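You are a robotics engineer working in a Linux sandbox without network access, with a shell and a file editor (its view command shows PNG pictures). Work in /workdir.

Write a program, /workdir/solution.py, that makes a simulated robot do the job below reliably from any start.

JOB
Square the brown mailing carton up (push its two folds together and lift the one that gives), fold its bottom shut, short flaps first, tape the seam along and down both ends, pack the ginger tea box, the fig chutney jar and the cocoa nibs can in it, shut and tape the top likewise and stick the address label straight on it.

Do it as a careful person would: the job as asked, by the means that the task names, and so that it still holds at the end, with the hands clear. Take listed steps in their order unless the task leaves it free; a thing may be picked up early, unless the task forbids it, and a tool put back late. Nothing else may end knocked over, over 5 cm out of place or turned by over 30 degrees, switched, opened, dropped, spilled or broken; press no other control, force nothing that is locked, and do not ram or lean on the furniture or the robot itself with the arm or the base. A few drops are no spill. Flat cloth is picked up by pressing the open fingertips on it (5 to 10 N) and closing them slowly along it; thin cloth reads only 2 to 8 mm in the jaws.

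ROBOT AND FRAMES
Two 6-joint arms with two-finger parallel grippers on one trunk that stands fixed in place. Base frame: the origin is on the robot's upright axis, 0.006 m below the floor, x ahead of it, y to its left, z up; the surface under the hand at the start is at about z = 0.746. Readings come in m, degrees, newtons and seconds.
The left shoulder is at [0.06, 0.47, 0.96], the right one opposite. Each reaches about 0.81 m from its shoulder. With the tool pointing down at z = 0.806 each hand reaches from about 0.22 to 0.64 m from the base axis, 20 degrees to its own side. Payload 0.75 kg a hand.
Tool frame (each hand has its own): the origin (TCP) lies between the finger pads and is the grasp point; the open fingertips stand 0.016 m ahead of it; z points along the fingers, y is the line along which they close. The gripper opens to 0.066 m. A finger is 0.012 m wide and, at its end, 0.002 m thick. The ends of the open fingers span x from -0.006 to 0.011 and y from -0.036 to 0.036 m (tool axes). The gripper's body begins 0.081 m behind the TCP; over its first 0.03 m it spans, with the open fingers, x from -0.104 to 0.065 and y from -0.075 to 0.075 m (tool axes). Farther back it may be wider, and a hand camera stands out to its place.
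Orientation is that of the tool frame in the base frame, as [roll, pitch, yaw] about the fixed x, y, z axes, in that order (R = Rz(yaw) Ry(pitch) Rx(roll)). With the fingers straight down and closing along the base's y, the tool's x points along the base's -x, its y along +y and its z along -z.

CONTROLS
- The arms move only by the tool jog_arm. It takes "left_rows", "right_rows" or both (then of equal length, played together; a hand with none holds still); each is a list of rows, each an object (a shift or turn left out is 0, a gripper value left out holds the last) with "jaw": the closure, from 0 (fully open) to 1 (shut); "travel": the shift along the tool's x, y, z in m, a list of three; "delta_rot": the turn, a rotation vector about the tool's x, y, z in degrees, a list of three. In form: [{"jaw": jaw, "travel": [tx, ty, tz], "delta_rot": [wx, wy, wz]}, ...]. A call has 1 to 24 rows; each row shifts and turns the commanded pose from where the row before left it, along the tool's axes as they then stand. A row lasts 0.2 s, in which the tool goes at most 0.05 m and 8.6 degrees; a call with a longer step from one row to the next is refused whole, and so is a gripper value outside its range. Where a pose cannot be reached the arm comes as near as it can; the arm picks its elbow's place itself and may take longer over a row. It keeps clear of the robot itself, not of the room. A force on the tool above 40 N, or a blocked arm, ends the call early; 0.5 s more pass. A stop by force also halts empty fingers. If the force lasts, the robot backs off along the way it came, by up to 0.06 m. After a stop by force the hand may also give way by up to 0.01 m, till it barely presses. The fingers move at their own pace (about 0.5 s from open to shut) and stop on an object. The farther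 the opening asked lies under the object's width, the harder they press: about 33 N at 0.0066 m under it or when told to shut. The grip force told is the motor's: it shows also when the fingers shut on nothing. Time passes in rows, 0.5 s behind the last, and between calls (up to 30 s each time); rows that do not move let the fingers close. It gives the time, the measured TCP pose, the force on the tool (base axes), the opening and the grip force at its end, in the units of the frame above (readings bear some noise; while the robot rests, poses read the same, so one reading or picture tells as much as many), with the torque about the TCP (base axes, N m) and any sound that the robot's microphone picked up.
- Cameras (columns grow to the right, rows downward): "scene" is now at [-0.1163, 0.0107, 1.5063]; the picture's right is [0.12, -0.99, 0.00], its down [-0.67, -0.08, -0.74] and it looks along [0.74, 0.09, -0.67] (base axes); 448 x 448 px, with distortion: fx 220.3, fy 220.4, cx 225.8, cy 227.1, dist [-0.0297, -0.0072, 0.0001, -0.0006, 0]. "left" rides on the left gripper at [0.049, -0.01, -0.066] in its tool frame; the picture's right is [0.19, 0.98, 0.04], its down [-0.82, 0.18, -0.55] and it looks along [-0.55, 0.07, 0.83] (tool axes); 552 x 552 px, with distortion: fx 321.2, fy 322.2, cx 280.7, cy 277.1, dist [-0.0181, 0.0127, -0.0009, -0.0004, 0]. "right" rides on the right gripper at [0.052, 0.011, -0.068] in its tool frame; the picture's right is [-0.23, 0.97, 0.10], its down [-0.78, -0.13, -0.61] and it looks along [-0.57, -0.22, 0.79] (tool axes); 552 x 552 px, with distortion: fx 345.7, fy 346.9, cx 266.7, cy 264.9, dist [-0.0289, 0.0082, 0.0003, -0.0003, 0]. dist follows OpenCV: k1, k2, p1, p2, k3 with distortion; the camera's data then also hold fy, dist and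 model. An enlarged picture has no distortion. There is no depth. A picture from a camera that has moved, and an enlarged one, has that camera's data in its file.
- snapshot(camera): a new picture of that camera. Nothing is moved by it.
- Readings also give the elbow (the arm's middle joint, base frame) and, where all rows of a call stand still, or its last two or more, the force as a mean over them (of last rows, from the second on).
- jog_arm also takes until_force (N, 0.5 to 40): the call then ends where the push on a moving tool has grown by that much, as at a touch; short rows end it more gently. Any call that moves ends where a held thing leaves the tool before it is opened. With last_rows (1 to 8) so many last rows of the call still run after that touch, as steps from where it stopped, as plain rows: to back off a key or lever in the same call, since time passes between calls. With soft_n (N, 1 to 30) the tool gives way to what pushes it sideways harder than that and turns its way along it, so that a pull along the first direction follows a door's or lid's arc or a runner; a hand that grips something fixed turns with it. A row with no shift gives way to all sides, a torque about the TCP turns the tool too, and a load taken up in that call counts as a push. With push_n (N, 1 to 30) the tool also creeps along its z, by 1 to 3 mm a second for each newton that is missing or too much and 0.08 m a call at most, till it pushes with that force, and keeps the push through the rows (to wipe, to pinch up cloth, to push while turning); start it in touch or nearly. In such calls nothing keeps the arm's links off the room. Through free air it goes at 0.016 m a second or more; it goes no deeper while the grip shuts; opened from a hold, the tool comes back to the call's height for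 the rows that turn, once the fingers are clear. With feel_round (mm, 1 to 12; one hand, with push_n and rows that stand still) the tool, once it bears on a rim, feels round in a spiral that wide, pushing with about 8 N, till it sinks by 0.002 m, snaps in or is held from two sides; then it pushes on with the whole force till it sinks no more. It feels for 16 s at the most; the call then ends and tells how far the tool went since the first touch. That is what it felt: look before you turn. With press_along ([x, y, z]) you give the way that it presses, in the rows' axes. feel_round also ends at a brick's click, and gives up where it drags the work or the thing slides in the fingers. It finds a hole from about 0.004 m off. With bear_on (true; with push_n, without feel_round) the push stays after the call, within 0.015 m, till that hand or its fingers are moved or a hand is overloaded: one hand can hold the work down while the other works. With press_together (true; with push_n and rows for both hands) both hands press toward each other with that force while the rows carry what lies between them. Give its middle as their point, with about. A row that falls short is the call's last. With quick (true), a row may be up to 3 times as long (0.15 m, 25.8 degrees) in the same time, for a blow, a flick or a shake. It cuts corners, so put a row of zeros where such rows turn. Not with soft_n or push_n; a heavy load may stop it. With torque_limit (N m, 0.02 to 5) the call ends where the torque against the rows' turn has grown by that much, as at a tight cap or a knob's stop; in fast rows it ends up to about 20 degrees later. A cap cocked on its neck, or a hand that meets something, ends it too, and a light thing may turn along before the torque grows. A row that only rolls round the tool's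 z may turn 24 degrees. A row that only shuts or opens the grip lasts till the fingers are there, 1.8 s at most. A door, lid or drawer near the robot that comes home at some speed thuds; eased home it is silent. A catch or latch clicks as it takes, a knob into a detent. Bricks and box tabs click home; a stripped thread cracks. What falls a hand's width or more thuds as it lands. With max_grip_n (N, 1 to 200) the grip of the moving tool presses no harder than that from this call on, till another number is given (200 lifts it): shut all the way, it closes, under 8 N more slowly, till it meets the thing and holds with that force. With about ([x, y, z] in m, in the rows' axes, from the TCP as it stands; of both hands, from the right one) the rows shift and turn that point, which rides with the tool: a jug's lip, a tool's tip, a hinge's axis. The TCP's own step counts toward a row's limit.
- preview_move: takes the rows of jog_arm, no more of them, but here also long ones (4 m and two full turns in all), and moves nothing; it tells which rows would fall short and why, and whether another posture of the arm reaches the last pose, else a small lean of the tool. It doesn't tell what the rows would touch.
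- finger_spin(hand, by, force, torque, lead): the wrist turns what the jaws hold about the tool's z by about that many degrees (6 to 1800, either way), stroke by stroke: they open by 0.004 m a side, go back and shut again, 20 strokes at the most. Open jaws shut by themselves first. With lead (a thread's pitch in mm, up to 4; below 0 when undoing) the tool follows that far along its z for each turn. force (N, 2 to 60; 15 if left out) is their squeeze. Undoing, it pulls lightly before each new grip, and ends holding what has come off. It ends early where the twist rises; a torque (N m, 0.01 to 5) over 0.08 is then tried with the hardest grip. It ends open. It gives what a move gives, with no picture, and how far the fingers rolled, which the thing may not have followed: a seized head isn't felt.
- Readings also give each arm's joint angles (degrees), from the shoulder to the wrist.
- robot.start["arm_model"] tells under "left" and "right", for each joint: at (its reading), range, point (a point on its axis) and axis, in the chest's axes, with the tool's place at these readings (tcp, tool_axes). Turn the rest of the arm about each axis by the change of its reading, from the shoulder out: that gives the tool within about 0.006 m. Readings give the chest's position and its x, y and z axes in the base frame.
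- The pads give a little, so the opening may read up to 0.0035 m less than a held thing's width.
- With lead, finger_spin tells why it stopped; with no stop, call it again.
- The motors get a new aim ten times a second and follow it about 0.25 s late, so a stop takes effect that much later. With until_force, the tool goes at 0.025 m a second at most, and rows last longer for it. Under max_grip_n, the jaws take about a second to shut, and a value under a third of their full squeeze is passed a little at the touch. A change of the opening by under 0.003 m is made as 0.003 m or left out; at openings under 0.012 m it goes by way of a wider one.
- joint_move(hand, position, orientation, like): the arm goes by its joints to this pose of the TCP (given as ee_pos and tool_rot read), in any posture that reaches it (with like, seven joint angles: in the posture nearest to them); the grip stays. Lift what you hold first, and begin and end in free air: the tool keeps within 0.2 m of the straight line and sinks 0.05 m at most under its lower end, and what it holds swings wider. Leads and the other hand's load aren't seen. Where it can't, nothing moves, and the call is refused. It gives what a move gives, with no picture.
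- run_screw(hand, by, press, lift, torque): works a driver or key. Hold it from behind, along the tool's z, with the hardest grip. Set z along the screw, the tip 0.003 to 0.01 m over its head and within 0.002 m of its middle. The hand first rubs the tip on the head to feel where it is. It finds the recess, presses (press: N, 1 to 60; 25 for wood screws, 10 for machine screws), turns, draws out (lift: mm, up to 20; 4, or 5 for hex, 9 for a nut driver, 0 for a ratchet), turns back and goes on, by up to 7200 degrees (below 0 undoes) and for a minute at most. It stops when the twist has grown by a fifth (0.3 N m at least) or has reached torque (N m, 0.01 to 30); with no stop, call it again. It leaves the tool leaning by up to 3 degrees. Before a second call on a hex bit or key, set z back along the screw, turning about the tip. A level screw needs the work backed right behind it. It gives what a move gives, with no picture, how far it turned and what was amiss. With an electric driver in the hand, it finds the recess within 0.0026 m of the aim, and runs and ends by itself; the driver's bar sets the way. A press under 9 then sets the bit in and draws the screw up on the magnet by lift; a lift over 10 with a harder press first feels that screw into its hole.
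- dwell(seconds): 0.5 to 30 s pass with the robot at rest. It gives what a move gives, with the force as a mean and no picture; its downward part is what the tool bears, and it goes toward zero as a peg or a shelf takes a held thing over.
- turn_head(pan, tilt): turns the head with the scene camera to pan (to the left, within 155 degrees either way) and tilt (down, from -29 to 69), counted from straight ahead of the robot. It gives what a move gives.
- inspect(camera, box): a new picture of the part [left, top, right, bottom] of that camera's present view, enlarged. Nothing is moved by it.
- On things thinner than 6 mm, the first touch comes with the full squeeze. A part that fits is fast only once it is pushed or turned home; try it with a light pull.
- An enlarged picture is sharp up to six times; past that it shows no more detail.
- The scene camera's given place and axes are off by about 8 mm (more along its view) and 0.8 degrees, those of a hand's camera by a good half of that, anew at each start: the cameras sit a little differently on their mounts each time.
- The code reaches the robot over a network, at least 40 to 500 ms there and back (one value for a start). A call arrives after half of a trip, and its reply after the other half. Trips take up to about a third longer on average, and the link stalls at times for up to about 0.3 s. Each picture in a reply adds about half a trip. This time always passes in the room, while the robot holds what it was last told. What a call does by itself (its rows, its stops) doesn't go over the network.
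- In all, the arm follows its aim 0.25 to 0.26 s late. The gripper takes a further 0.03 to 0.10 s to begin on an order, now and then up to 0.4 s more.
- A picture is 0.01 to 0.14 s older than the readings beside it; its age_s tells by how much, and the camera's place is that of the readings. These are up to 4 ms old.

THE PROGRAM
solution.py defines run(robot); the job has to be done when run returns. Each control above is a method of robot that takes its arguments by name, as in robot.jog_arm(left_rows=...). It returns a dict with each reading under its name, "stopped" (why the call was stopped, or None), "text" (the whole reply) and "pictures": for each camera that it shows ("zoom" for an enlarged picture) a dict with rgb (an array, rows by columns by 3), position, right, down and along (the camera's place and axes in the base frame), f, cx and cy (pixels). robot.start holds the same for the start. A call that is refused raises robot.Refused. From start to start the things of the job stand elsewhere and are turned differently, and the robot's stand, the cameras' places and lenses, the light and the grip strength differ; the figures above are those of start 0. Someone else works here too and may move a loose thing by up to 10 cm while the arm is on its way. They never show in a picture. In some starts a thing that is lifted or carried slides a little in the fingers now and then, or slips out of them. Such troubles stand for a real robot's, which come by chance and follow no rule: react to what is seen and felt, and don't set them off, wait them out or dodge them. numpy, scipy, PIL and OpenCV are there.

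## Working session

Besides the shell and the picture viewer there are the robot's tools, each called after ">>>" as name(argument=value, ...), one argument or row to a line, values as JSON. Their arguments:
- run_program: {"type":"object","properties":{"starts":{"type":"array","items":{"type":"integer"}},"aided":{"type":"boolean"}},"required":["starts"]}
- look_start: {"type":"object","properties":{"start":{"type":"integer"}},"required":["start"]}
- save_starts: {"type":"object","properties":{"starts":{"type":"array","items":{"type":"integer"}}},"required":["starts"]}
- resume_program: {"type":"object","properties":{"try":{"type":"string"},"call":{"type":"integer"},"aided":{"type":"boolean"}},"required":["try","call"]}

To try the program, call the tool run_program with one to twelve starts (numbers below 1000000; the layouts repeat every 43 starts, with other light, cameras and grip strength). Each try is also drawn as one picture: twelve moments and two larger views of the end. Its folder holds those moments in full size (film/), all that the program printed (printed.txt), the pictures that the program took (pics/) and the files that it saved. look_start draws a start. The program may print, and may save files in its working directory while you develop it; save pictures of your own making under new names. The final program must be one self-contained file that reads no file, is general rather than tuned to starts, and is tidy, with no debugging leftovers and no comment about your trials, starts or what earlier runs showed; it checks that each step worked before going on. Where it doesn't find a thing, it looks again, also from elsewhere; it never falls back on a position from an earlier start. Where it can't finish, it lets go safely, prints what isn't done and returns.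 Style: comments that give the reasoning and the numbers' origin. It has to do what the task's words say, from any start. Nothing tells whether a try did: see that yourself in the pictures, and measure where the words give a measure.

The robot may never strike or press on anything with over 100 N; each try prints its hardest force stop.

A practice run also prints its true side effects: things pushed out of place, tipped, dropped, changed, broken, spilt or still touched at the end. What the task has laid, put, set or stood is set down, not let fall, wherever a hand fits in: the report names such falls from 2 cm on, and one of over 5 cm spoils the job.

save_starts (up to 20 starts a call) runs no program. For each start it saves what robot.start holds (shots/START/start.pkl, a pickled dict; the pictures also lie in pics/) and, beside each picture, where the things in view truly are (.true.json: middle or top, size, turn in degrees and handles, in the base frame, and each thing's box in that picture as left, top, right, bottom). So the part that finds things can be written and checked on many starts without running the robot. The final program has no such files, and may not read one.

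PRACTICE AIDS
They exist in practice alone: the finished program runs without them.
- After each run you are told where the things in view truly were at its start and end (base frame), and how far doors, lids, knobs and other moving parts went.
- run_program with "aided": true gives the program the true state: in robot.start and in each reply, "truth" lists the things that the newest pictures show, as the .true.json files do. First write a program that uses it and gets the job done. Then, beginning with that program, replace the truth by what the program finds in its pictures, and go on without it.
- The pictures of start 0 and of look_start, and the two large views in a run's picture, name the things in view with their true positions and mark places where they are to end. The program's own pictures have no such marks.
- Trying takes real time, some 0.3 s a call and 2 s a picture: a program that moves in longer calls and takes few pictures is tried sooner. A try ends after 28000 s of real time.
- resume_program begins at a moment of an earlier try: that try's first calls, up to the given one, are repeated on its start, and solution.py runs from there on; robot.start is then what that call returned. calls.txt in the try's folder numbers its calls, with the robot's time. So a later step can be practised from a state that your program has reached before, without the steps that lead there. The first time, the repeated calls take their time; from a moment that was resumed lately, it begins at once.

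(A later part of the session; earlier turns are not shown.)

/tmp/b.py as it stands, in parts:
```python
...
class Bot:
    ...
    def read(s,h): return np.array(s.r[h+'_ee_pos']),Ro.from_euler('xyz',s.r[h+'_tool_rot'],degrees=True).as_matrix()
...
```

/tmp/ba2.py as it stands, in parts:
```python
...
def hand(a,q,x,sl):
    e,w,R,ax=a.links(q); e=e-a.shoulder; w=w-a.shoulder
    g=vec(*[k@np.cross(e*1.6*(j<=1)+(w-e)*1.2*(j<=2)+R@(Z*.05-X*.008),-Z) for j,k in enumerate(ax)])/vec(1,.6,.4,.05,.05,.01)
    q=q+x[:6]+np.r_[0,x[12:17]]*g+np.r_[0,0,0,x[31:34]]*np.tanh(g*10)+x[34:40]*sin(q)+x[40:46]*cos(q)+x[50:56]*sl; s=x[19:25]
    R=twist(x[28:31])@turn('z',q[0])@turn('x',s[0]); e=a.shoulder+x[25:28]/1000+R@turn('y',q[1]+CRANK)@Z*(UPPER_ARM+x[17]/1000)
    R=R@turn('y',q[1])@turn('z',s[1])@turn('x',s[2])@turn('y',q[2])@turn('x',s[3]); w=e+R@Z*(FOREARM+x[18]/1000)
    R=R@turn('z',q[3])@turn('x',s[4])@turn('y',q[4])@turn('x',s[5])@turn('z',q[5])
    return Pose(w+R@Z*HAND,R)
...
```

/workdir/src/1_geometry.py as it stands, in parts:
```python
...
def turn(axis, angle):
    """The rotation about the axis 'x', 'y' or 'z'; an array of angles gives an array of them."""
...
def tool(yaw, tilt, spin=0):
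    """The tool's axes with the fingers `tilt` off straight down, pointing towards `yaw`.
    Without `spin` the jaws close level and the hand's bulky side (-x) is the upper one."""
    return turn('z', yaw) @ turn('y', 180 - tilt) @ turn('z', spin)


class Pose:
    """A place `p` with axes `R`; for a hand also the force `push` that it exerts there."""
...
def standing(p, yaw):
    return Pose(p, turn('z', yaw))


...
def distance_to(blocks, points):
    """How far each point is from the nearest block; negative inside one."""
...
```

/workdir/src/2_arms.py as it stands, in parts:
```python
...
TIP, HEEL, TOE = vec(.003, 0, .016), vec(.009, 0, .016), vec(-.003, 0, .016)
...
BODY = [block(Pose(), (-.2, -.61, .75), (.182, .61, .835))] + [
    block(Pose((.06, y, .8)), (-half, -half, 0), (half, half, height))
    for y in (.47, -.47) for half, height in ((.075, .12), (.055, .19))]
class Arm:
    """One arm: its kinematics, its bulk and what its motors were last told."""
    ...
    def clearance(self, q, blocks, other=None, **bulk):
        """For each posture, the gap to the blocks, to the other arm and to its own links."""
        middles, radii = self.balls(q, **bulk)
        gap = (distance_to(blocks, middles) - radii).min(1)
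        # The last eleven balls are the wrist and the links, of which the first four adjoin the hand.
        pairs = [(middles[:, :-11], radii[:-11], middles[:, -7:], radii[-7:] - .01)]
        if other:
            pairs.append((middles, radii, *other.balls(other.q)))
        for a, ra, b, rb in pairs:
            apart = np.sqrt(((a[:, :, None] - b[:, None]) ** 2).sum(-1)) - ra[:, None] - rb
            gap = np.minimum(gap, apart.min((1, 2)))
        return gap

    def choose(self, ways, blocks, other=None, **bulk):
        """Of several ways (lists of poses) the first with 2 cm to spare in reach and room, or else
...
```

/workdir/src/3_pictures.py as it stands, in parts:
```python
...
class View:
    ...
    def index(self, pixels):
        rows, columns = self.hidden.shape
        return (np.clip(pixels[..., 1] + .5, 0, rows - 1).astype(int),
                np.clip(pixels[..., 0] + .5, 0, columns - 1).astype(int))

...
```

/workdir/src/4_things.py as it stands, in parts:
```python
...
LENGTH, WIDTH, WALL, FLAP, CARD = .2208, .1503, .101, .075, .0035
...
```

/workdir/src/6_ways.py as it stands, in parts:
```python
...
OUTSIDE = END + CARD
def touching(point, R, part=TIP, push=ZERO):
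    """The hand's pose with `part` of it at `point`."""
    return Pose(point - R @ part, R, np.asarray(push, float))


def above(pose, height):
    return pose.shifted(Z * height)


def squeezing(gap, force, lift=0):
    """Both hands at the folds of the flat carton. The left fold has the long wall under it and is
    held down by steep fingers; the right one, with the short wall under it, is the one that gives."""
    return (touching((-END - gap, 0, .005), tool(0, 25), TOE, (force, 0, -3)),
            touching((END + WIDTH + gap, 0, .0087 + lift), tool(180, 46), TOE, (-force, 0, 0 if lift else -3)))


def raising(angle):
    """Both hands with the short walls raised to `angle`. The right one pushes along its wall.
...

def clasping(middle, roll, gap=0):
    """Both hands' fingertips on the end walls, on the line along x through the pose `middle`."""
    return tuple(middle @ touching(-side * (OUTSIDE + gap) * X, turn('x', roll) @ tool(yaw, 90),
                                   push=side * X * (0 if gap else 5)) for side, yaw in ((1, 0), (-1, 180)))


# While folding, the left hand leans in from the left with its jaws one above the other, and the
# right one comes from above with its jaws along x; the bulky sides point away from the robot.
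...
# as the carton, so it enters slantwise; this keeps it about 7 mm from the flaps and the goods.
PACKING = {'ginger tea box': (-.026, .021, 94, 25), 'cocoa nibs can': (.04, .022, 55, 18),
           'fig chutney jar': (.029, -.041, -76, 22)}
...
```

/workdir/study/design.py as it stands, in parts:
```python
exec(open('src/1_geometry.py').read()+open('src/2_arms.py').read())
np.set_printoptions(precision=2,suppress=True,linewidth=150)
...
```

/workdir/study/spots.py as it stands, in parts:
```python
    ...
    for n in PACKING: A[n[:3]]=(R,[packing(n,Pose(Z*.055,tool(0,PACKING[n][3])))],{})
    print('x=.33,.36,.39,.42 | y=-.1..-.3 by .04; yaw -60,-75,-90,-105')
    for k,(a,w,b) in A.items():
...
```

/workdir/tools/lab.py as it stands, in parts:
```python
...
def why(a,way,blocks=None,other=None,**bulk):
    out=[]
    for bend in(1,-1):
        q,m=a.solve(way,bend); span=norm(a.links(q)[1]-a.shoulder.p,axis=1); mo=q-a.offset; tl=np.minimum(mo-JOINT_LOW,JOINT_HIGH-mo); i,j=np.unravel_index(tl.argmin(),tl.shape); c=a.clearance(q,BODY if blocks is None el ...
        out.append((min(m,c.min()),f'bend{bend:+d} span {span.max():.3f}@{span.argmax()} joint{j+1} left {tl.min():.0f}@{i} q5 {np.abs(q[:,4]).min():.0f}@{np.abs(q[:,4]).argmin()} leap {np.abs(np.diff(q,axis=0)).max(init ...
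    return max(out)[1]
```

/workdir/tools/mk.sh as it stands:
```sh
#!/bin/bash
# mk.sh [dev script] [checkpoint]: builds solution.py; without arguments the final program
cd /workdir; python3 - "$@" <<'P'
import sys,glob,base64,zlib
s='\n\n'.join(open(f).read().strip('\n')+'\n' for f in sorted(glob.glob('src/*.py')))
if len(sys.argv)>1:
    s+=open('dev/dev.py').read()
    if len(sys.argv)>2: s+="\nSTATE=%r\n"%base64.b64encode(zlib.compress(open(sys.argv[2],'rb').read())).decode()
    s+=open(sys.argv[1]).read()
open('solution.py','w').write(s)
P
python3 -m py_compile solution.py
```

```bash
cd /workdir && python3 - <<'E'
s=open('src/2_arms.py').read()
s=s.replace("""        gap = (distance_to(blocks, middles) - radii).min(1)
        # The last eleven balls are the wrist and the links, of which the first four adjoin the hand.
""","""        # The last eleven balls are the wrist and the links: four adjoin the hand, and one the foot.
        gap = (distance_to(blocks, middles) - radii)[:, :-1].min(1)
""")
open('src/2_arms.py','w').write(s)
E
tools/mk.sh dev/collect.py; OMP_NUM_THREADS=1 python3 study/spots.py | tail -19
```

```text
x=.33,.36,.39,.42 | y=-.1..-.3 by .04; yaw -60,-75,-90,-105
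     bsfL -132.. .131.. -23-.. 124... | 44441. 4444-. 4444.. 4442.. | 44441. 4444.. 4443.. 444... | 4442.. 444... 44-... 41....
     bsfR 444444 144444 .24444 ..1444 | 444444 244444 .34444 ..4444 | 444444 344444 -44444 .-4444 | 444444 444444 144444 .24444
   bstrad 44444. 44444. 44442. 4444.. | 44444. 44444. 44442. 4444.. | 44444. 44443. 4444-. 4443.. | 4444-. 4444.. 444-.. 442...
  bcorner 444444 444443 44444- 44442. | 44443. 4444.. 4441.. 442... | 441... 42.... 2..... ...... | ...... ...... ...... ......
    btape .1.... ...... ...... ...... | ..-2.. ..-3.. ...2.. ...1.. | ....32 ....22 ....-3 .....3 | .....- ...... ...... ......
     tsfL --12.. ..-2.. ..-2.. ..-1.. | 12234. 23442. 3444-. 4444.. | 44443. 44441. 4444.. 4441.. | 4443.. 444... 441... 42....
     tsfR 444444 444444 244444 .14444 | 444444 444444 444444 144444 | 444444 444444 444444 244444 | 444444 444444 444444 344444
   tstrad 444442 44444- 44443. 44442. | 444442 44444- 44444. 44442. | 444441 44443. 44443. 4444-. | 44444. 4444-. 4443.. 444-..
  tcorner 444444 444444 444442 44444. | 44444. 44442. 4443.. 443-.. | 443... 43-... 3-.... ...... | ...... ...... ...... ......
    ttape 21.... 2-.... 1..... -..... | ..33.. ..33.. ..22.. ..11.. | ....-. ....21 ....43 ....23 | ...... .....- ...... ......
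 roll-90l ...... ...... ------ 444431 | 444443 444442 444431 44442- | 444431 44442- 44421. 4431.. | 4431.. 431... 31-... 1-....
  roll90l ...... ...... ...... ...... | ...... ...... 333331 44442- | 444431 44442- 44431. 4432-. | 4431.. 432-.. 32-... 1-....
 roll-90r 421-.. 3321.. 2221-. ----.. | 4321-. 4321-. 44321- 444321 | 43321- 443221 444321 444322 | --1231 333331 444332 444433
  roll90r ...... ...... ...... ...... | 21-... 21.... 2-.... 1-.... | 4331-. 4431-. 4421-. 4421-. | ...... ...... 333331 444431
    label ------ 44443. 44432. 44421. | 44442. 444421 44442. 44442. | 444441 44443. 44442. 4444-. | 44442. 4443-. 4441.. 443...
      gin 44431- 444321 444422 444433 | 444442 444442 444443 444443 | 444444 444444 444444 444444 | 444444 444444 444444 444444
      coc 444444 444444 444444 444444 | 444444 444444 444444 444444 | 444444 444444 444444 444444 | 444444 444444 444444 444444
      fig .....1 ....-1 .....1 .....- | ...-.. ...... ...... ...... | 333221 22211- -----. ...... | 444444 444443 444432 443321
```

```bash
cd /workdir && cat > /tmp/a.py <<'E'
src=open('/workdir/study/spots.py').read()
exec(src[:src.index("    print('x=.33")])
np.set_printoptions(precision=0)
for spot in [(.36,-.14,-60),(.36,-.22,-60),(.36,-.18,-68),(.36,-.22,-75),(.36,-.26,-75),(.36,-.3,-75),(.36,-.22,-90),(.36,-.28,-90),(.40,-.22,-75)]:
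  for k in('btape','ttape'):
    a,w,b=A[k]
    F=standing((*spot[:2],.742),spot[2]); c=a.choose(F@w,BODY,**b); print(spot,'%6s %.3f'%(k,c.margin),why(a,c.way,**b))
a,w,b=A['btape']; c=a.choose(standing((.36,-.22,.742),-75)@w,BODY,**b); print(c.path)
E
OMP_NUM_THREADS=1 python3 /tmp/a.py | tail -n +5
```

```text
(0.36, -0.14, -60)  btape -0.001 bend-1 span 0.562@10 joint4 left 2@0 q5 13@1 leap 23 clear 0.047@10
(0.36, -0.14, -60)  ttape 0.004 bend-1 span 0.544@10 joint4 left 7@0 q5 6@1 leap 114 clear 0.061@11
(0.36, -0.22, -60)  btape -0.380 bend+1 span 0.486@10 joint6 left 9@5 q5 13@2 leap 320 clear 0.064@10
(0.36, -0.22, -60)  ttape -0.331 bend+1 span 0.465@10 joint6 left 12@5 q5 4@2 leap 295 clear 0.061@11
(0.36, -0.18, -68)  btape 0.014 bend-1 span 0.562@10 joint4 left 9@0 q5 16@1 leap 24 clear 0.042@10
(0.36, -0.18, -68)  ttape 0.012 bend-1 span 0.544@10 joint5 left 19@10 q5 10@1 leap 87 clear 0.059@10
(0.36, -0.22, -75)  btape 0.020 bend-1 span 0.557@10 joint4 left 12@0 q5 19@1 leap 25 clear 0.040@10
(0.36, -0.22, -75)  ttape 0.016 bend-1 span 0.539@10 joint3 left 14@1 q5 12@1 leap 75 clear 0.058@10
(0.36, -0.26, -75)  btape -0.395 bend+1 span 0.519@10 joint6 left -2@1 q5 16@1 leap 327 clear 0.051@10
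(0.36, -0.26, -75)  ttape -0.179 bend+1 span 0.500@10 joint6 left 9@0 q5 3@1 leap 220 clear 0.061@11
(0.36, -0.3, -75)  btape -0.376 bend+1 span 0.482@10 joint6 left 0@5 q5 16@2 leap 318 clear 0.059@10
(0.36, -0.3, -75)  ttape -0.257 bend-1 span 0.461@10 joint4 left -4@4 q5 2@2 leap 259 clear 0.061@11
(0.36, -0.22, -90)  btape -0.025 bend-1 span 0.606@9 joint5 left -3@10 q5 44@1 leap 49 clear -0.003@10
(0.36, -0.22, -90)  ttape -0.009 bend-1 span 0.604@10 joint5 left 1@10 q5 38@1 leap 36 clear 0.015@10
(0.36, -0.28, -90)  btape 0.020 bend+1 span 0.564@10 joint3 left 17@1 q5 31@1 leap 27 clear 0.031@10
(0.36, -0.28, -90)  ttape 0.009 bend-1 span 0.546@10 joint3 left 6@1 q5 23@1 leap 46 clear 0.051@10
(0.4, -0.22, -75)  btape 0.012 bend-1 span 0.562@10 joint4 left 8@0 q5 16@1 leap 24 clear 0.042@10
(0.4, -0.22, -75)  ttape 0.010 bend-1 span 0.544@10 joint4 left 18@0 q5 9@1 leap 90 clear 0.060@10
[[ 20. -32. 122. 163. -34.   8.]
 [ 23. -29. 136. 142. -19.  32.]
 [ 32. -27. 135. 128. -26.  51.]
 [ 33. -29. 127. 140. -34.  37.]
 [ 32. -30. 126. 143. -34.  33.]
 [ 34. -29. 124. 142. -37.  34.]
 [ 52. -22. 118. 129. -48.  55.]
 [ 71.  -2.  99. 122. -66.  65.]
 [ 80.  21.  75. 116. -84.  53.]
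 [ 83.  32.  63. 113. -90.  45.]
 [ 84.  37.  58. 111. -93.  42.]
 [ 84.  40.  64. 111. -90.  50.]
 [ 80.  23.  83. 115. -78.  65.]
 [ 82.  30.  71. 117. -81.  62.]
 [ 79.  17.  68. 122. -81.  55.]]
```

```bash
cd /workdir && cat study/packopt.py; cat old/e6.py old/e9.py; for r in 031 032 033 034 035 036; do echo "== $r"; head -c 1800 runs/${r}_start16/printed.txt | cut -c1-200 | grep -v "^ *\(left\|right\)"; done
```

```text
exec(open('/workdir/dev/base.py').read())
import sys,itertools
def edges(P,E,n=4): return np.array([A(*P[a])+(A(*P[b])-P[a])*t for a,b in E for t in np.linspace(0,1,n)])
def cub(x,y,z): return np.array(list(itertools.product(x,y,z)))
def hand(hw):
    o=[]
    for s in(1,-1): o.append(edges([(-.003,s*(hw+.002),.016),(-.031,s*(hw+.027),-.05),(.009,s*(hw+.002),.016),(.033,s*(hw+.027),-.05),(.003,s*(hw+.002),.016),(.003,s*(hw+.027),-.05)],[(0,1),(2,3),(4,5)],6))
    o+=[cub((-.024,.026),(-.077,.077),(-.073,-.1)),cub((.068,),(-.005,.025),(-.07,-.09)),cub((-.04,.02),(-.025,.025),(-.1,-.12,-.14)),cub((-.03,.035),(-.035,.035),(-.15,-.17,-.19,-.21))]
    for s in(1,-1): o.append(edges([(-.04,s*.024,-.11),(-.1,s*.024,-.095),(-.12,s*.024,-.12)],[(0,1),(1,2)],5))
    return np.vstack(o)
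G={'tea':(.0455,.024,.056,.064),'jar':(.027,.027,.064,.068),'can':(.029,.029,.067,.078)}
def outline(g):
    a,b=G[g][:2]
    if g=='tea': return edges([(a,b,0),(-a,b,0),(-a,-b,0),(a,-b,0)],[(0,1),(1,2),(2,3),(3,0)],6)
    return np.array([hd(t)*a for t in range(0,360,20)])
H={g:hand(G[g][1]+.003) for g in G}; O={g:outline(g) for g in G}
def Rz(a): c,s=np.cos(a),np.sin(a); o=0*a; return np.stack([c,-s,o,s,c,o,o,o,o+1],-1).reshape(-1,3,3)
def Ry(a): c,s=np.cos(a),np.sin(a); o=0*a; return np.stack([c,o,s,o,o+1,o,-s,o,c],-1).reshape(-1,3,3)
def score(x,order):
    x=x.reshape(len(x),3,7); M=[]
    for i,g in enumerate(order):
        u,v,yaw,ln,eu,ev,off=x[:,i].T; W=Rz(rad(yaw)); R=W@Ry(rad(180-ln)); c=np.stack([u,v,0*u+.005],-1)
        p=c+Z*(G[g][2]-.010)+W[:,:,0]*off[:,None]*(g=='tea')
        P=np.concatenate([p[:,None]+H[g]@R.transpose(0,2,1),c[:,None]+O[g]@W.transpose(0,2,1)],1)
        e=np.stack([eu,ev,0*u+1],-1); P=(P[:,None]+e[:,None,None]*np.linspace(0,.18,7)[None,:,None,None]).reshape(len(x),-1,3)
        d=np.minimum(.1104-abs(P[...,0]),.0752-abs(P[...,1])); h=P[...,2]-.18
        M.append(np.where(h<0,d,np.hypot(np.maximum(d,0),h)).min(1))
        for j in range(i):
            q=(P-np.c_[x[:,j,:2],0*u][:,None])@Rz(rad(x[:,j,2])); a,b,_,t=G[order[j]]
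            if order[j]=='tea': k=abs(q[...,:2])-(a,b); d=np.linalg.norm(np.maximum(k,0),axis=-1)+np.minimum(k.max(-1),0)
            else: d=np.hypot(q[...,0],q[...,1])-a
            M.append(np.maximum(d,q[...,2]-t-.007).min(1)+.002)
    return np.array(M).T
rng=np.random.default_rng(int(sys.argv[1]))
lo=np.tile([-.08,-.05,-180,-10,-.3,-.3,-.015],3); hi=np.tile([.08,.05,180,42,.3,.3,.015],3)
for order in [('can','jar','tea'),('tea','can','jar'),('can','tea','jar')]*2:
    x=rng.uniform(lo,hi,(3000,21)); x[:,4::7]=x[:,5::7]=0
    f=lambda x: np.log(np.exp(-score(x,order)/.002).sum(1))
    m=x[np.argmin(np.concatenate([f(x[k:k+300]) for k in range(0,3000,300)]))]; C=np.diag(((hi-lo)*.07)**2)
    for it in range(150):
        x=np.clip(rng.multivariate_normal(m,C,200),lo,hi); el=x[np.argsort(f(x))[:40]]; C=.7*C+.3*(el-m).T@(el-m)/40; m=el.mean(0)
    print(order,np.round(score(m[None],order)*1000,1)); print(np.round(m.reshape(3,7)*[1000,1000,1,1,1,1,1000],2))
def run(robot):
    b=begin(robot); c=b.T['carton']; zt=b.zt=c['foot_top_z'][0]
    u=hd(c['yaw']); v=np.cross(Z,u); C=A(*c['centre'][:2],zt)
    b.head(-15,52)
    def look(tag): b.zoom(C+u*.05+Z*.08,.27); b.carton(tag); b.st('left'); b.st('right')
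    RL=frame(lean(u,25),v); RR=frame(lean(-u,46),-v)
    L=C-u*.1104; F=C+u*.2607; UPC=A(-.003,0,.016)
    b.jm('left',*at(L-u*.015+Z*.1,RL,UPC)); b.jm('right',*at(F+u*.015+Z*.1,RR,UPC))
    b.both((at(L-u*.01+Z*.005,RL,UPC,-3*Z),at(F+u*.01+Z*.0087,RR,UPC,-3*Z)),v=.01); b.st('left'); b.st('right')
    ck(b,'pre')
    for f in (8,14,20,26):
        b.both((at(L+Z*.005,RL,UPC,-3*Z+f*u),at(F+Z*.0087,RR,UPC,-3*Z-f*u)),v=.003); look('push%d'%f)
        b.both((at(L+Z*.005,RL,UPC,-3*Z+f*u),at(F+Z*.025-u*.001,RR,UPC,-f*u)),v=.003); look('lift%d'%f)
        if b.T['left wall']['now']>4: break
        b.both((at(L+Z*.005,RL,UPC,-3*Z+f*u),at(F+Z*.0087,RR,UPC,-3*Z-f*u)),v=.003)
    ck(b,'sq')
def run(robot):
    b=begin(robot); c=b.T['carton']; zt=b.zt
    u=hd(c['yaw']); v=np.cross(Z,u); M=(A(*c['centre'])+b.T['back wall']['centre'])/2
    def look(tag): b.zoom(M+Z*.05+u*.04,.27); b.carton(tag); b.st('left'); b.st('right')
    def hold(M,roll,gap=0,f=5):
        out=[]
        for s in (1,-1):
            R=rot(u,roll)@frame(s*u,s*v)
            out.append(at(M+rot(u,roll)@Z*.04-s*u*(.114+gap),R,TIP,s*u*f))
        return tuple(out)
    M2=A(*M[:2],zt+.126)+u*.04-v*.05
    way=[hold(M,0,.015,0),hold(M,0),hold(M2+Z*.05,0)]+[hold(M2+Z*.05,-a) for a in range(10,91,10)]+[hold(M2,-90)]
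    for i,h in enumerate(SH): enter(b,h,[x[i] for x in way])
    b.both(way[0]); b.both(way[1],v=.005); look('grip')
    b.both(*way[2:-1],v=.015); look('rolled')
    b.both(way[-1],v=.008); look('down')
    b.both(hold(M2,-90,.02,0),v=.005); b.both((Z*.18,Z*.18)); look('free')
    ck(b,'stood')
== 031
enter left 14 [-43.6725  40.8513  54.0361 -52.2542  60.6944  74.1121]
enter right 43 [28.039   2.6177 94.005   0.     83.3773 39.039 ]
90 carton [0.279, -0.17, 0.863] -100.0 90 in [0.355, -0.183, 0.908] bbf=-2 bw=92 fbf=0 ftf=1 lbf=89 ltf=0 lw=88 rbf=86 rtf=0 rw=88
 l t 89.6 err [ 0.1 -0.7  5. ] rot [-0.5 -0.5 -0.2] F [3.0, -1.9, 7.2] w 0.0
 r t 89.6 err [ 1.9 -2.2  2.2] rot [-0.1 -0.4  0.2] F [3.2, -1.5, 7.9] w 0.0659
wedge carton [0.282, -0.158, 0.863] -101.0 90 in [0.357, -0.172, 0.908] bbf=-2 bw=92 fbf=0 ftf=1 lbf=90 ltf=0 lw=87 rbf=100 rtf=0 rw=87
 l t 91.9 err [-0.1 -0.5  3.1] rot [-0.4 -0.3 -0.2] F [3.1, -1.3, 5.8] w 0.0
 r t 91.9 err [ 2.3 -1.2  1.5] rot [-0.  -0.3  0.1] F [1.8, 0.2, 9.7] w 0.0659
 l t 94.3 err [ 0.7  0.  -5.2] rot [0.5 0.1 0. ] F [15.3, -16.9, -1.1] w 0.0
 r t 94.3 err [ 2.1 -1.3  0.3] rot [-0.1 -0.2 -0. ] F [2.3, 0.6, 8.6] w 0.0659
CK wedge 47
near45 carton [0.326, -0.168, 0.863] -110.0 91 in [0.398, -0.194, 0.907] bbf=-1 bw=87 fbf=7 ftf=-5 lbf=50 ltf=0 lw=92 rbf=101 rtf=0 rw=92
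 l t 99.5 err [-0.6 -4.9 29.6] rot [-2.9 -1.4  0.4] F [-11.1, 11.0, 12.2] w 0.0
 r t 99.5 err [ 2.1  0.5 -2. ] rot [ 0.1 -0.2  0.2] F [1.9, 1.5, 4.4] w 0.0659
near90 carton [0.334, -0.174, 0.863] -109.0 91 in [0.407, -0.199, 0.906] bbf=-1 bw=87 fbf=7 ftf=-7 lbf=50 ltf=0 lw=92 rbf=101 rtf=0 rw=92
 l t 102.6 err [-5.6 -7.4 64.9] rot [-5.8 -2.2 -0.5] F [-3.7, 5.8, 32.5] w 0.0
 r t 102.6 err [ 2.4 -0.7 -2.5] rot [-0.  -0.1 -0.3] F [2.4, -1.4, 4.8] w 0.0655
 l t 106.0 err [-5.8 -7.6 65.4] rot [-5.9 
== 032
enter left 14 [-43.6725  40.8513  54.0361 -52.2542  60.6944  74.1121]
enter right 43 [28.039   2.6177 94.005   0.     83.3773 39.039 ]
entered carton [0.285, -0.175, 0.863] -104.0 90 in [0.359, -0.193, 0.908] bbf=1 bw=91 fbf=0 ftf=0 lbf=0 ltf=0 lw=88 rbf=1 rtf=0 rw=88
 l t 83.9 err [  1.5   0.9 -17.5] rot [ 1.4  1.2 -0.2] F [2.8, -0.5, -5.0] w 0.0
 r t 83.9 err [ 1.7 -0.9 -7.9] rot [-0.4  0.8 -0.3] F [0.0, -0.2, -7.3] w 0.0659
down carton [0.285, -0.175, 0.863] -104.0 90 in [0.359, -0.193, 0.908] bbf=1 bw=91 fbf=0 ftf=0 lbf=0 ltf=0 lw=88 rbf=1 rtf=0 rw=88
 l t 85.4 err [ 2.5 -0.2 -3. ] rot [ 0.3 -0.4  0. ] F [5.9, -3.3, 3.4] w 0.0
 r t 85.4 err [2.  0.4 2.1] rot [ 0.2 -0.1 -0.1] F [1.6, 1.4, 5.6] w 0.0659
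touch carton [0.284, -0.173, 0.863] -103.0 90 in [0.359, -0.19, 0.908] bbf=1 bw=91 fbf=0 ftf=0 lbf=3 ltf=0 lw=88 rbf=2 rtf=0 rw=88
 l t 86.8 err [-2.3 -2.4  3.1] rot [-0.2 -0.2  0.1] F [-11.6, 14.3, -0.2] w 0.0
 r t 86.8 err [ 0.7  1.2 -0.7] rot [0.1 0.  0.3] F [-10.0, -7.7, -5.4] w 0.0659
20 carton [0.285, -0.173, 0.864] -102.0 90 in [0.36, -0.189, 0.908] bbf=1 bw=89 fbf=0 ftf=0 lbf=23 ltf=0 lw=90 rbf=14 rtf=0 rw=90
 l t 88.9 err [4.9 1.6 2.6] rot [-0.2 -0.5  0.4] F [-12.5, 18.1, -0.6] w 0.0
 r t 88.9 err [ 2.1 -3.  -1.1] rot [-0.1  0.  -0.3] F [-11.6, -11.8, -3.5] w 0.0659
40 carton [0.285, -0.174, 0.863] -102.0 90 in [0.36, -0.19, 0.908] bbf=1 bw=88 fbf=0 ftf=0 lbf=43 ltf=0 lw=92 rbf=32 rtf=0 rw=92
 l t 91.0 err [6.  2.7 0.9] rot [-0.  -0.5  0.4] F [-13.7, 20.4, -0.1] w 0.0
 r t 91.0 err [ 2.5 -3.1  0.2] rot [-0.3  0.1 -0.2] F [-9.9, -10.9, 0.8] w 0.0659
== 033
   TXT right hand out of reach, approached as far as the arm can: row 7 (row 7: joint 6 at its end (1 is at the shoulder); short by 0.011 m and 0.0 degrees)
enter left 14 [-43.6725  40.6111  46.823  -49.3142  65.4123  67.6353]
jgo left [-0.   0.3 -0.3  0.   0.4 -0.1]
enter right 37 [28.039   2.24   88.7294  0.     89.0306 39.039 ]
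   TXT right hand out of reach, approached as far as the arm can: row 1 (row 1: joint 6 at its end (1 is at the shoulder); short by 0.017 m and 5.0 degrees)
jgo right [ -47.   -12.6   17.7  -91.7 -188.3  134.1]
in carton [0.297, -0.183, 0.863] -101.0 90 in [0.373, -0.198, 0.908] bbf=0 bw=91 fbf=0 ftf=0 lbf=0 ltf=0 lw=88 rbf=1 rtf=0 rw=88
 l t 88.1 err [-0.2 -0.   1. ] rot [-0.  -0.3 -0.2] F [3.4, -2.2, 5.6] w 0.0
 r t 88.1 err [ -0.7 -43.9 205.4] rot [ 86.8 -15.8   2. ] F [9.0, -2.8, 4.3] w 0.0659
   TXT right hand out of reach, approached as far as the arm can: row 1 (row 1: joint 6 at its end (1 is at the shoulder); short by 0.01 m and 0.0 degrees)
90 carton [0.297, -0.184, 0.863] -101.0 90 in [0.373, -0.198, 0.908] bbf=0 bw=91 fbf=0 ftf=0 lbf=0 ltf=0 lw=88 rbf=1 rtf=0 rw=88
 l t 90.5 err [ 9.  52.3 54.1] rot [-0.3 -0.2 -0.5] F [-11.9, 13.2, -2.0] w 0.0
 r t 90.5 err [-10.7 -83.6 299.3] rot [ 87.1 -15.9   2. ] F [-2.4, 1.2, -4.6] w 0.0659
   TXT right hand out of reach, approached as far as the arm can: row 2 (row 2: joint 6 at its end (1 is at the shoulder); short by 0.005 m and 0.0 degrees)
wedge carton [0.297, -0.184, 0.863] -101.0 90 in [0.373, -0.198, 0.908] bbf=0 bw=91 fbf=0 ftf=0 lbf=0 ltf=0 lw=88 rbf=1 rtf=0 rw=88
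 l t 92.0 err [ 9.2 52.1 53.7] rot [-0.3 -0.2 -0.5] F [-12.5, 13.2, -1.4] w 0.0
 r t 92.0 err [-11.  -97.8 315.2] rot [ 87.3 -16.4   1.8] F [-2.9, 2.3, -5.2] w 0.0659
== 034
enter left 14 [-43.6725  40.6111  46.823  -49.3142  65.4123  67.6353]
jgo left [ 0.1 -0.  -0.2  0.  -0.1 -0. ]
enter right 21 [ 18.9026  -3.0842  77.6989   0.     105.3853  29.9026]
in carton [0.297, -0.183, 0.863] -101.0 90 in [0.373, -0.198, 0.908] bbf=0 bw=91 fbf=0 ftf=0 lbf=0 ltf=0 lw=88 rbf=1 rtf=0 rw=88
 l t 89.8 err [-0.3 -0.6  0.7] rot [ 0.1 -0.3 -0. ] F [3.0, -1.8, 4.7] w 0.0
 r t 89.8 err [1.3 0.4 0.4] rot [ 0.  -0.1  0.2] F [2.7, 0.0, 5.9] w 0.0659
90 carton [0.298, -0.178, 0.863] -100.0 90 in [0.374, -0.191, 0.908] bbf=0 bw=91 fbf=0 ftf=2 lbf=88 ltf=0 lw=88 rbf=88 rtf=0 rw=88
 l t 95.9 err [ 0.9 -0.3  4.6] rot [-0.5 -0.2 -0. ] F [3.1, -2.7, 7.1] w 0.0
 r t 95.9 err [ 1.5 -1.7  1.2] rot [-0.  -0.1  0. ] F [3.3, -0.2, 7.2] w 0.0659
wedge carton [0.299, -0.173, 0.863] -100.0 90 in [0.375, -0.186, 0.908] bbf=0 bw=91 fbf=0 ftf=1 lbf=90 ltf=0 lw=88 rbf=100 rtf=0 rw=88
 l t 98.2 err [-0.1 -0.7  2.8] rot [-0.4 -0.1 -0. ] F [3.6, -1.9, 6.4] w 0.0
 r t 98.2 err [ 1.2 -1.6 -0.2] rot [-0.1  0.  -0.2] F [3.0, 0.9, 7.4] w 0.0659
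 l t 100.5 err [ 0.6 -0.3 -8.3] rot [ 0.9  0.5 -0.2] F [8.1, -8.4, -3.8] w 0.0
 r t 100.5 err [ 1.4 -1.4 -0.2] rot [-0.1 -0.1 -0.2] F [3.7, 1.1, 8.3] w 0.0659
CK wedge 51
near45 carton [0.332, -0.174, 0.863] -111.0 90 in [0.404, -0.201, 0.908] bbf=0 bw=87 fbf=7 ftf=-3 lbf=49 ltf=0 lw=92 rbf=100 rtf=0 rw=92
 l t 105.8 err [ 0.7 -1.6 17.5] rot [-1.4 -1.  -0.1] F [-9.5, 9.7, 9.2] w 0.0
 r t 105.8 err [ 4.4 -3.7 -0.9] rot [-0.2 -0.4 -0.8] F [2.3, -2.4, 6.4] w 0.0655
near90 carton [0.343, -0.179, 0.863] -111.0 91 in [0.415, -0.207, 0.907] bbf=0 bw=87 fbf=7 ftf=-8 lbf=49 ltf=0 lw=92 rbf=100 rtf=0 rw=92
 l t 108.9 err 
== 035
enter left 16 [-43.1477  40.6448  49.2366 -43.2038  66.7936 -22.8962]
jgo left [ 0.   0.1 -0.4 -0.1  0.  -0.1]
enter right 20 [ 18.2297  -1.5344  75.2986   0.     106.2357  29.2297]
in carton [0.297, -0.183, 0.863] -101.0 90 in [0.373, -0.198, 0.908] bbf=0 bw=91 fbf=0 ftf=0 lbf=0 ltf=0 lw=88 rbf=1 rtf=0 rw=88
 l t 89.1 err [0.4 0.5 1.5] rot [-0.  -0.2 -0.1] F [4.0, -2.0, 4.0] w 0.0659
 r t 89.1 err [0.3 1.8 0.2] rot [ 0.1 -0.2 -0. ] F [2.5, 0.8, 5.4] w 0.0659
90 carton [0.297, -0.184, 0.863] -99.0 90 in [0.373, -0.196, 0.908] bbf=0 bw=90 fbf=0 ftf=2 lbf=74 ltf=0 lw=89 rbf=88 rtf=0 rw=89
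 l t 95.3 err [4.3 0.7 9.5] rot [-0.9 -0.4  0.4] F [4.8, -3.1, 8.8] w 0.0659
 r t 95.3 err [ 1.9 -2.8  1.4] rot [-0.2 -0.3  0.1] F [3.2, -0.8, 7.8] w 0.0659
wedge carton [0.299, -0.181, 0.865] -99.0 90 in [0.375, -0.193, 0.91] bbf=0 bw=90 fbf=0 ftf=1 lbf=89 ltf=0 lw=89 rbf=105 rtf=0 rw=89
 l t 98.0 err [ 6.1  3.5 -0.7] rot [-0.  -0.4  0.4] F [2.4, 0.7, 4.7] w 0.0659
 r t 98.0 err [ 1.7 -4.2  1. ] rot [-0.4  0.1  0.1] F [1.5, -3.9, 9.8] w 0.0651
 l t 100.0 err [ 1. -0. -7.] rot [0.7 0.5 0. ] F [15.0, -17.0, -1.9] w 0.0659
 r t 100.0 err [ 1.5 -2.5 -0.5] rot [-0.2  0.1  0. ] F [2.1, -2.0, 7.0] w 0.0651
CK wedge 50
near45 carton [0.302, -0.177, 0.863] -100.0 90 in [0.378, -0.19, 0.908] bbf=0 bw=90 fbf=41 ftf=0 lbf=88 ltf=0 lw=89 rbf=105 rtf=0 rw=89
 l t 106.4 err [-0.  -0.5  3.5] rot [-0.5 -0.4  0.3] F [-14.9, 16.4, 0.6] w 0.0
 r t 106.4 err [ 2.5 -2.2 -0.5] rot [-0.1 -0.2 -0.2] F [2.2, -2.3, 6.6] w 0.0655
near90 carton [0.302, -0.176, 0.863] -100.0 90 in [0.377, -0.19, 0.908] bbf=0 bw=90 fbf=82 ftf=1 lbf=89 ltf=0 lw=89 rbf=106 rtf=0 rw=89
 l t 109.6 err [
== 036
near90 carton [0.306, -0.174, 0.863] -103.0 90 in [0.38, -0.192, 0.908] bbf=0 bw=88 fbf=90 ftf=1 lbf=89 ltf=0 lw=91 rbf=106 rtf=0 rw=91
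 l t 108.5 err [-3.8 -0.4 -2.2] rot [ 0.2  0.4 -0.7] F [0.4, -5.7, 12.4] w 0.0
 r t 108.5 err [ 0.8 -0.7 -1. ] rot [ 0.  -0.  -0.1] F [1.8, 1.7, 6.9] w 0.0659
far15 carton [0.303, -0.173, 0.863] -103.0 90 in [0.377, -0.191, 0.908] bbf=13 bw=88 fbf=90 ftf=3 lbf=90 ltf=0 lw=91 rbf=90 rtf=0 rw=91
 l t 115.9 err [-6. -0. -2.] rot [ 0.2  1.  -0.9] F [2.7, -7.4, 17.9] w 0.0
 r t 115.9 err [ 2.2 -2.8  0.5] rot [ 0.  -0.2 -0.2] F [19.5, 3.3, 1.5] w 0.0
far45 carton [0.303, -0.173, 0.863] -103.0 90 in [0.377, -0.191, 0.908] bbf=43 bw=88 fbf=90 ftf=3 lbf=90 ltf=0 lw=91 rbf=90 rtf=0 rw=91
 l t 118.4 err [-6.2  0.3 -2.7] rot [ 0.3  1.1 -0.9] F [4.0, -7.1, 16.9] w 0.0
 r t 118.4 err [ 1.8 -1.7  3.6] rot [-0.  -0.2 -0.1] F [15.9, 4.1, 5.8] w 0.0
far90 carton [0.304, -0.173, 0.863] -103.0 90 in [0.378, -0.191, 0.908] bbf=88 bw=88 fbf=90 ftf=3 lbf=90 ltf=0 lw=91 rbf=90 rtf=0 rw=91
 l t 121.5 err [-5.9  0.1 -2.6] rot [ 0.2  1.  -0.9] F [3.7, -9.7, 14.7] w 0.0
 r t 121.5 err [-1.7  1.   0. ] rot [0.1 0.6 0.6] F [-0.2, -0.4, 9.6] w 0.0
CK shut 62
rel carton [0.304, -0.172, 0.863] -104.0 90 in [0.379, -0.19, 0.908] bbf=45 bw=89 fbf=51 ftf=1 lbf=86 ltf=0 lw=90 rbf=87 rtf=0 rw=90
 l t 126.0 err [ 1.5 -0.3 -6.5] rot [0.2 0.2 0.2] F [0.2, 0.0, -6.3] w 0.0
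 r t 126.0 err [ 0.6 -1.7 -2.1] rot [-0.2  0.3 -0. ] F [-0.4, 0.5, -6.7] w 0.0
CK folded 65
```

```bash
cd /workdir && python3 - <<'E'
s=open('src/6_ways.py').read()
a=s.index('def clasping'); b=s.index('# While folding')
s=s[:a]+'''def clasping(middle, roll, tilt, gap=0):
    """Both open hands' fingertips on the end walls, astride the line along x through `middle`."""
    return tuple(touching(middle - side * (OUTSIDE + gap) * X, turn('x', roll) @ tool(yaw, tilt), TOE,
                          side * X * (0 if gap else 5)) for side, yaw in ((1, 0), (-1, 180)))


'''+s[b:]
a=s.index('PACKING =')
s=s[:a]+'''PACKING = {'ginger tea box': (.026, .021, 86, 25), 'cocoa nibs can': (-.04, .022, 125, 18),
           'fig chutney jar': (-.029, -.041, -104, 22)}


def packing(name, grasp):
    """Past the flaps' edges in the middle of the opening, and then aside and down to its place."""
    x, y, yaw, _ = PACKING[name]
    return [standing((x * share, y * share, z), yaw) @ grasp
            for share, z in ((.3, .205), (.3, .16), (1, .115), (1, 2 * CARD))]
'''
open('src/6_ways.py','w').write(s)
E
tools/mk.sh dev/collect.py; cat > study/maps.py <<'E'
exec(open('/workdir/tools/lab.py').read())
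L,R=Arm('left'),Arm('right')
def show(k,a,w,**b):
    print('%16s'%k,' | '.join(' '.join(''.join('.-123456789'[int(np.clip(a.choose(standing((x,y,.742),yaw)@w,BODY,**b).margin/.005+1.01,0,9))] for y in np.arange(-.06,-.31,-.03)) for x in(.34,.38,.42)) for yaw in(-62,-72,-82,-92,-105)))
if __name__=='__main__':
    print('x=.34,.38,.42 | y=-.06..-.3 by .03; yaw -62,-72,-82,-92,-105')
    for tilt in(50,62,75):
      for r0,r1 in((-45,45),(-70,20),(-20,70)):
        for i,a in enumerate((L,R)):
            show(f't{tilt} {r0} {a.side}',a,[[clasping(Z*z,r,tilt)[i] for z,r in [(.2,r0),(.09,r0)]+[(.15,r) for r in np.linspace(r0,r1,5)]+[(.09,r1),(.2,r1)]]])
    for n in PACKING: show(n,R,[packing(n,Pose(Z*.055,tool(0,PACKING[n][3])))])
    sq=[squeezing(.01,0)]+[raising(a) for a in(10,45,70,102,134)]
    show('open L',L,[[above(sq[0][0],.08)]+[p[0] for p in sq[:-1]]]); show('open R',R,[[above(sq[0][1],.08)]+[p[1] for p in sq]])
E
OMP_NUM_THREADS=1 python3 study/maps.py
```

```text
x=.34,.38,.42 | y=-.06..-.3 by .03; yaw -62,-72,-82,-92,-105
    t50 -45 left ......... -...11111 ...-1343- | ......... 2-...2441 1-..-231. | 321-..-2- 432-..1-. 432...... | 44431.... 44321.... 4431..... | 442-..... 21....... .........
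   t50 -45 right ......... ......... ......... | 1-....... ......... ......... | 44321-... 3221-.... 11-...... | 321----1- 4443321-. 444321-.. | --....... 421.....- 443221122
    t50 -70 left 1-...1111 ....-2331 ...12331. | -....232- .....12-. -...---.. | 211-..... 43211-... 4321..... | 4432-.... 321...... -........ | -........ ......... .........
   t50 -70 right ......... ......... ......... | 33221--.. -1--..... ......... | 11--..... 4332211-. 12221-... | 321-..... 21-...... 322221111 | 32-...... 443321-.. 44321-...
    t50 -20 left ......... ......... ......... | ......... ......... 11..1111- | ......... 111-..11. 4321...-. | 22222.... 444441... 444441... | 444441... 4443..... 43-......
   t50 -20 right 43221--.. 111-..... ......... | 44444321- 4444321-. 43321--.. | 422111233 444444432 444444321 | --......- 4211--123 444444444 | ......... ......... 332-....-
    t62 -45 left ......... 2222221.. 444431-.1 | --------. 4444442.. 4444431.- | 44444432- 44444432- 4444442-. | 44444431. 444442-.. 44431.... | 44431.... 431...... 1........
   t62 -45 right ......... ......... ......... | 321-..... 1-....... ......... | 444321-.. 44321-... 4321-.... | 43222231- 44444321- 4444421-. | 1........ 321----12 444333343
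    t62 -70 left ......... 3333321.. 444431-.- | 11111111. 444321-.. 44431-... | 4444431-. 4444431.. 444321... | 444431-.. 44321.... 321...... | 32-...... -........ .........
   t62 -70 right 1221-.... ..-...... ......... | 11--..... 232221-.. .--1-.... | 21-...... 1--...... 32222111- | 44321-... 4321-.... 432-..... | 21--..-1- 4433232-. 4444421-.
    t62 -20 left ......... ......... ......... | ......... ......... 3333332.. | ......... 44444432- 44444432. | 444444442 44444442. 4444431.. | 4444431.. 44442-... 4421.....
   t62 -20 right 4321-.... 21--..... -........ | 4444321-. 444321-.. 44321-... | 444444431 444444321 44444421- | 21----122 443333444 444444443 | ......... ......... 432111123
    t75 -45 left ......... ......... 333333332 | ......... 444444443 444444431 | 444444443 444444431 44444431. | 44444442- 4444432-. 444431... | 444421... 4431-.... 21-......
   t75 -45 right -........ ......... ......... | 4321-.... 321-..... 21-...... | 444421-.. 444321-.. 44321-... | 44444431- 44444321- 44444321. | 1-....-11 432222343 444444443
    t75 -70 left ......... 222222222 444444431 | 111111111 444444432 44444432- | 444444431 44444431- 4444431.. | 4444432-. 444432-.. 44321.... | 4432-.... 321...... -........
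   t75 -70 right 3211---.. 112211-.. ......... | 1-....... 2111----- 22233321. | 4321-.... 4321-.... 321------ | 4444321.. 444321-.. 444321-.. | 21---1121 444334321 444444321
    t75 -20 left ......... ......... ......... | ......... 111111111 444444432 | 111111111 444444442 444444431 | 444444442 44444432- 4444431.. | 4444431.. 44432-... 4321.....
   t75 -20 right 321-..... 21-...... -........ | 444321-.. 44321-... 4321-.... | 44444421- 44444321. 4444421-. | 333333332 444444432 444444432 | ......... 321111233 444444444
  ginger tea box 44444321- 444444321 444444433 | 444444431 444444432 444444443 | 444444444 444444444 444444444 | 444444444 444444444 444444444 | 444444444 444444444 444444444
  cocoa nibs can 444444444 444444444 444444444 | 444444444 444444444 444444444 | 444444444 444444444 444444444 | 444444444 444444444 444444444 | 444444444 444444444 444444444
 fig chutney jar -1222111- ...--.... ......... | 144444332 .13322211 ...----.. | 344444444 .24444443 ..-343321 | 444444444 .34444444 ..1444444 | 444444444 244444444 .-4444444
          open L ......... ......1.. ......... | 3121--... 4432122.. 444332... | 4444443.. 444443-.. 444441... | 4444441.. 444441... 44441.... | 44443-... 4443-.... 432......
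          open R 444444444 444443321 1111--... | 444444444 444444444 444444432 | 444444444 444444444 444444444 | 444444444 444444444 444444444 | ......... 233444444 334444444
```

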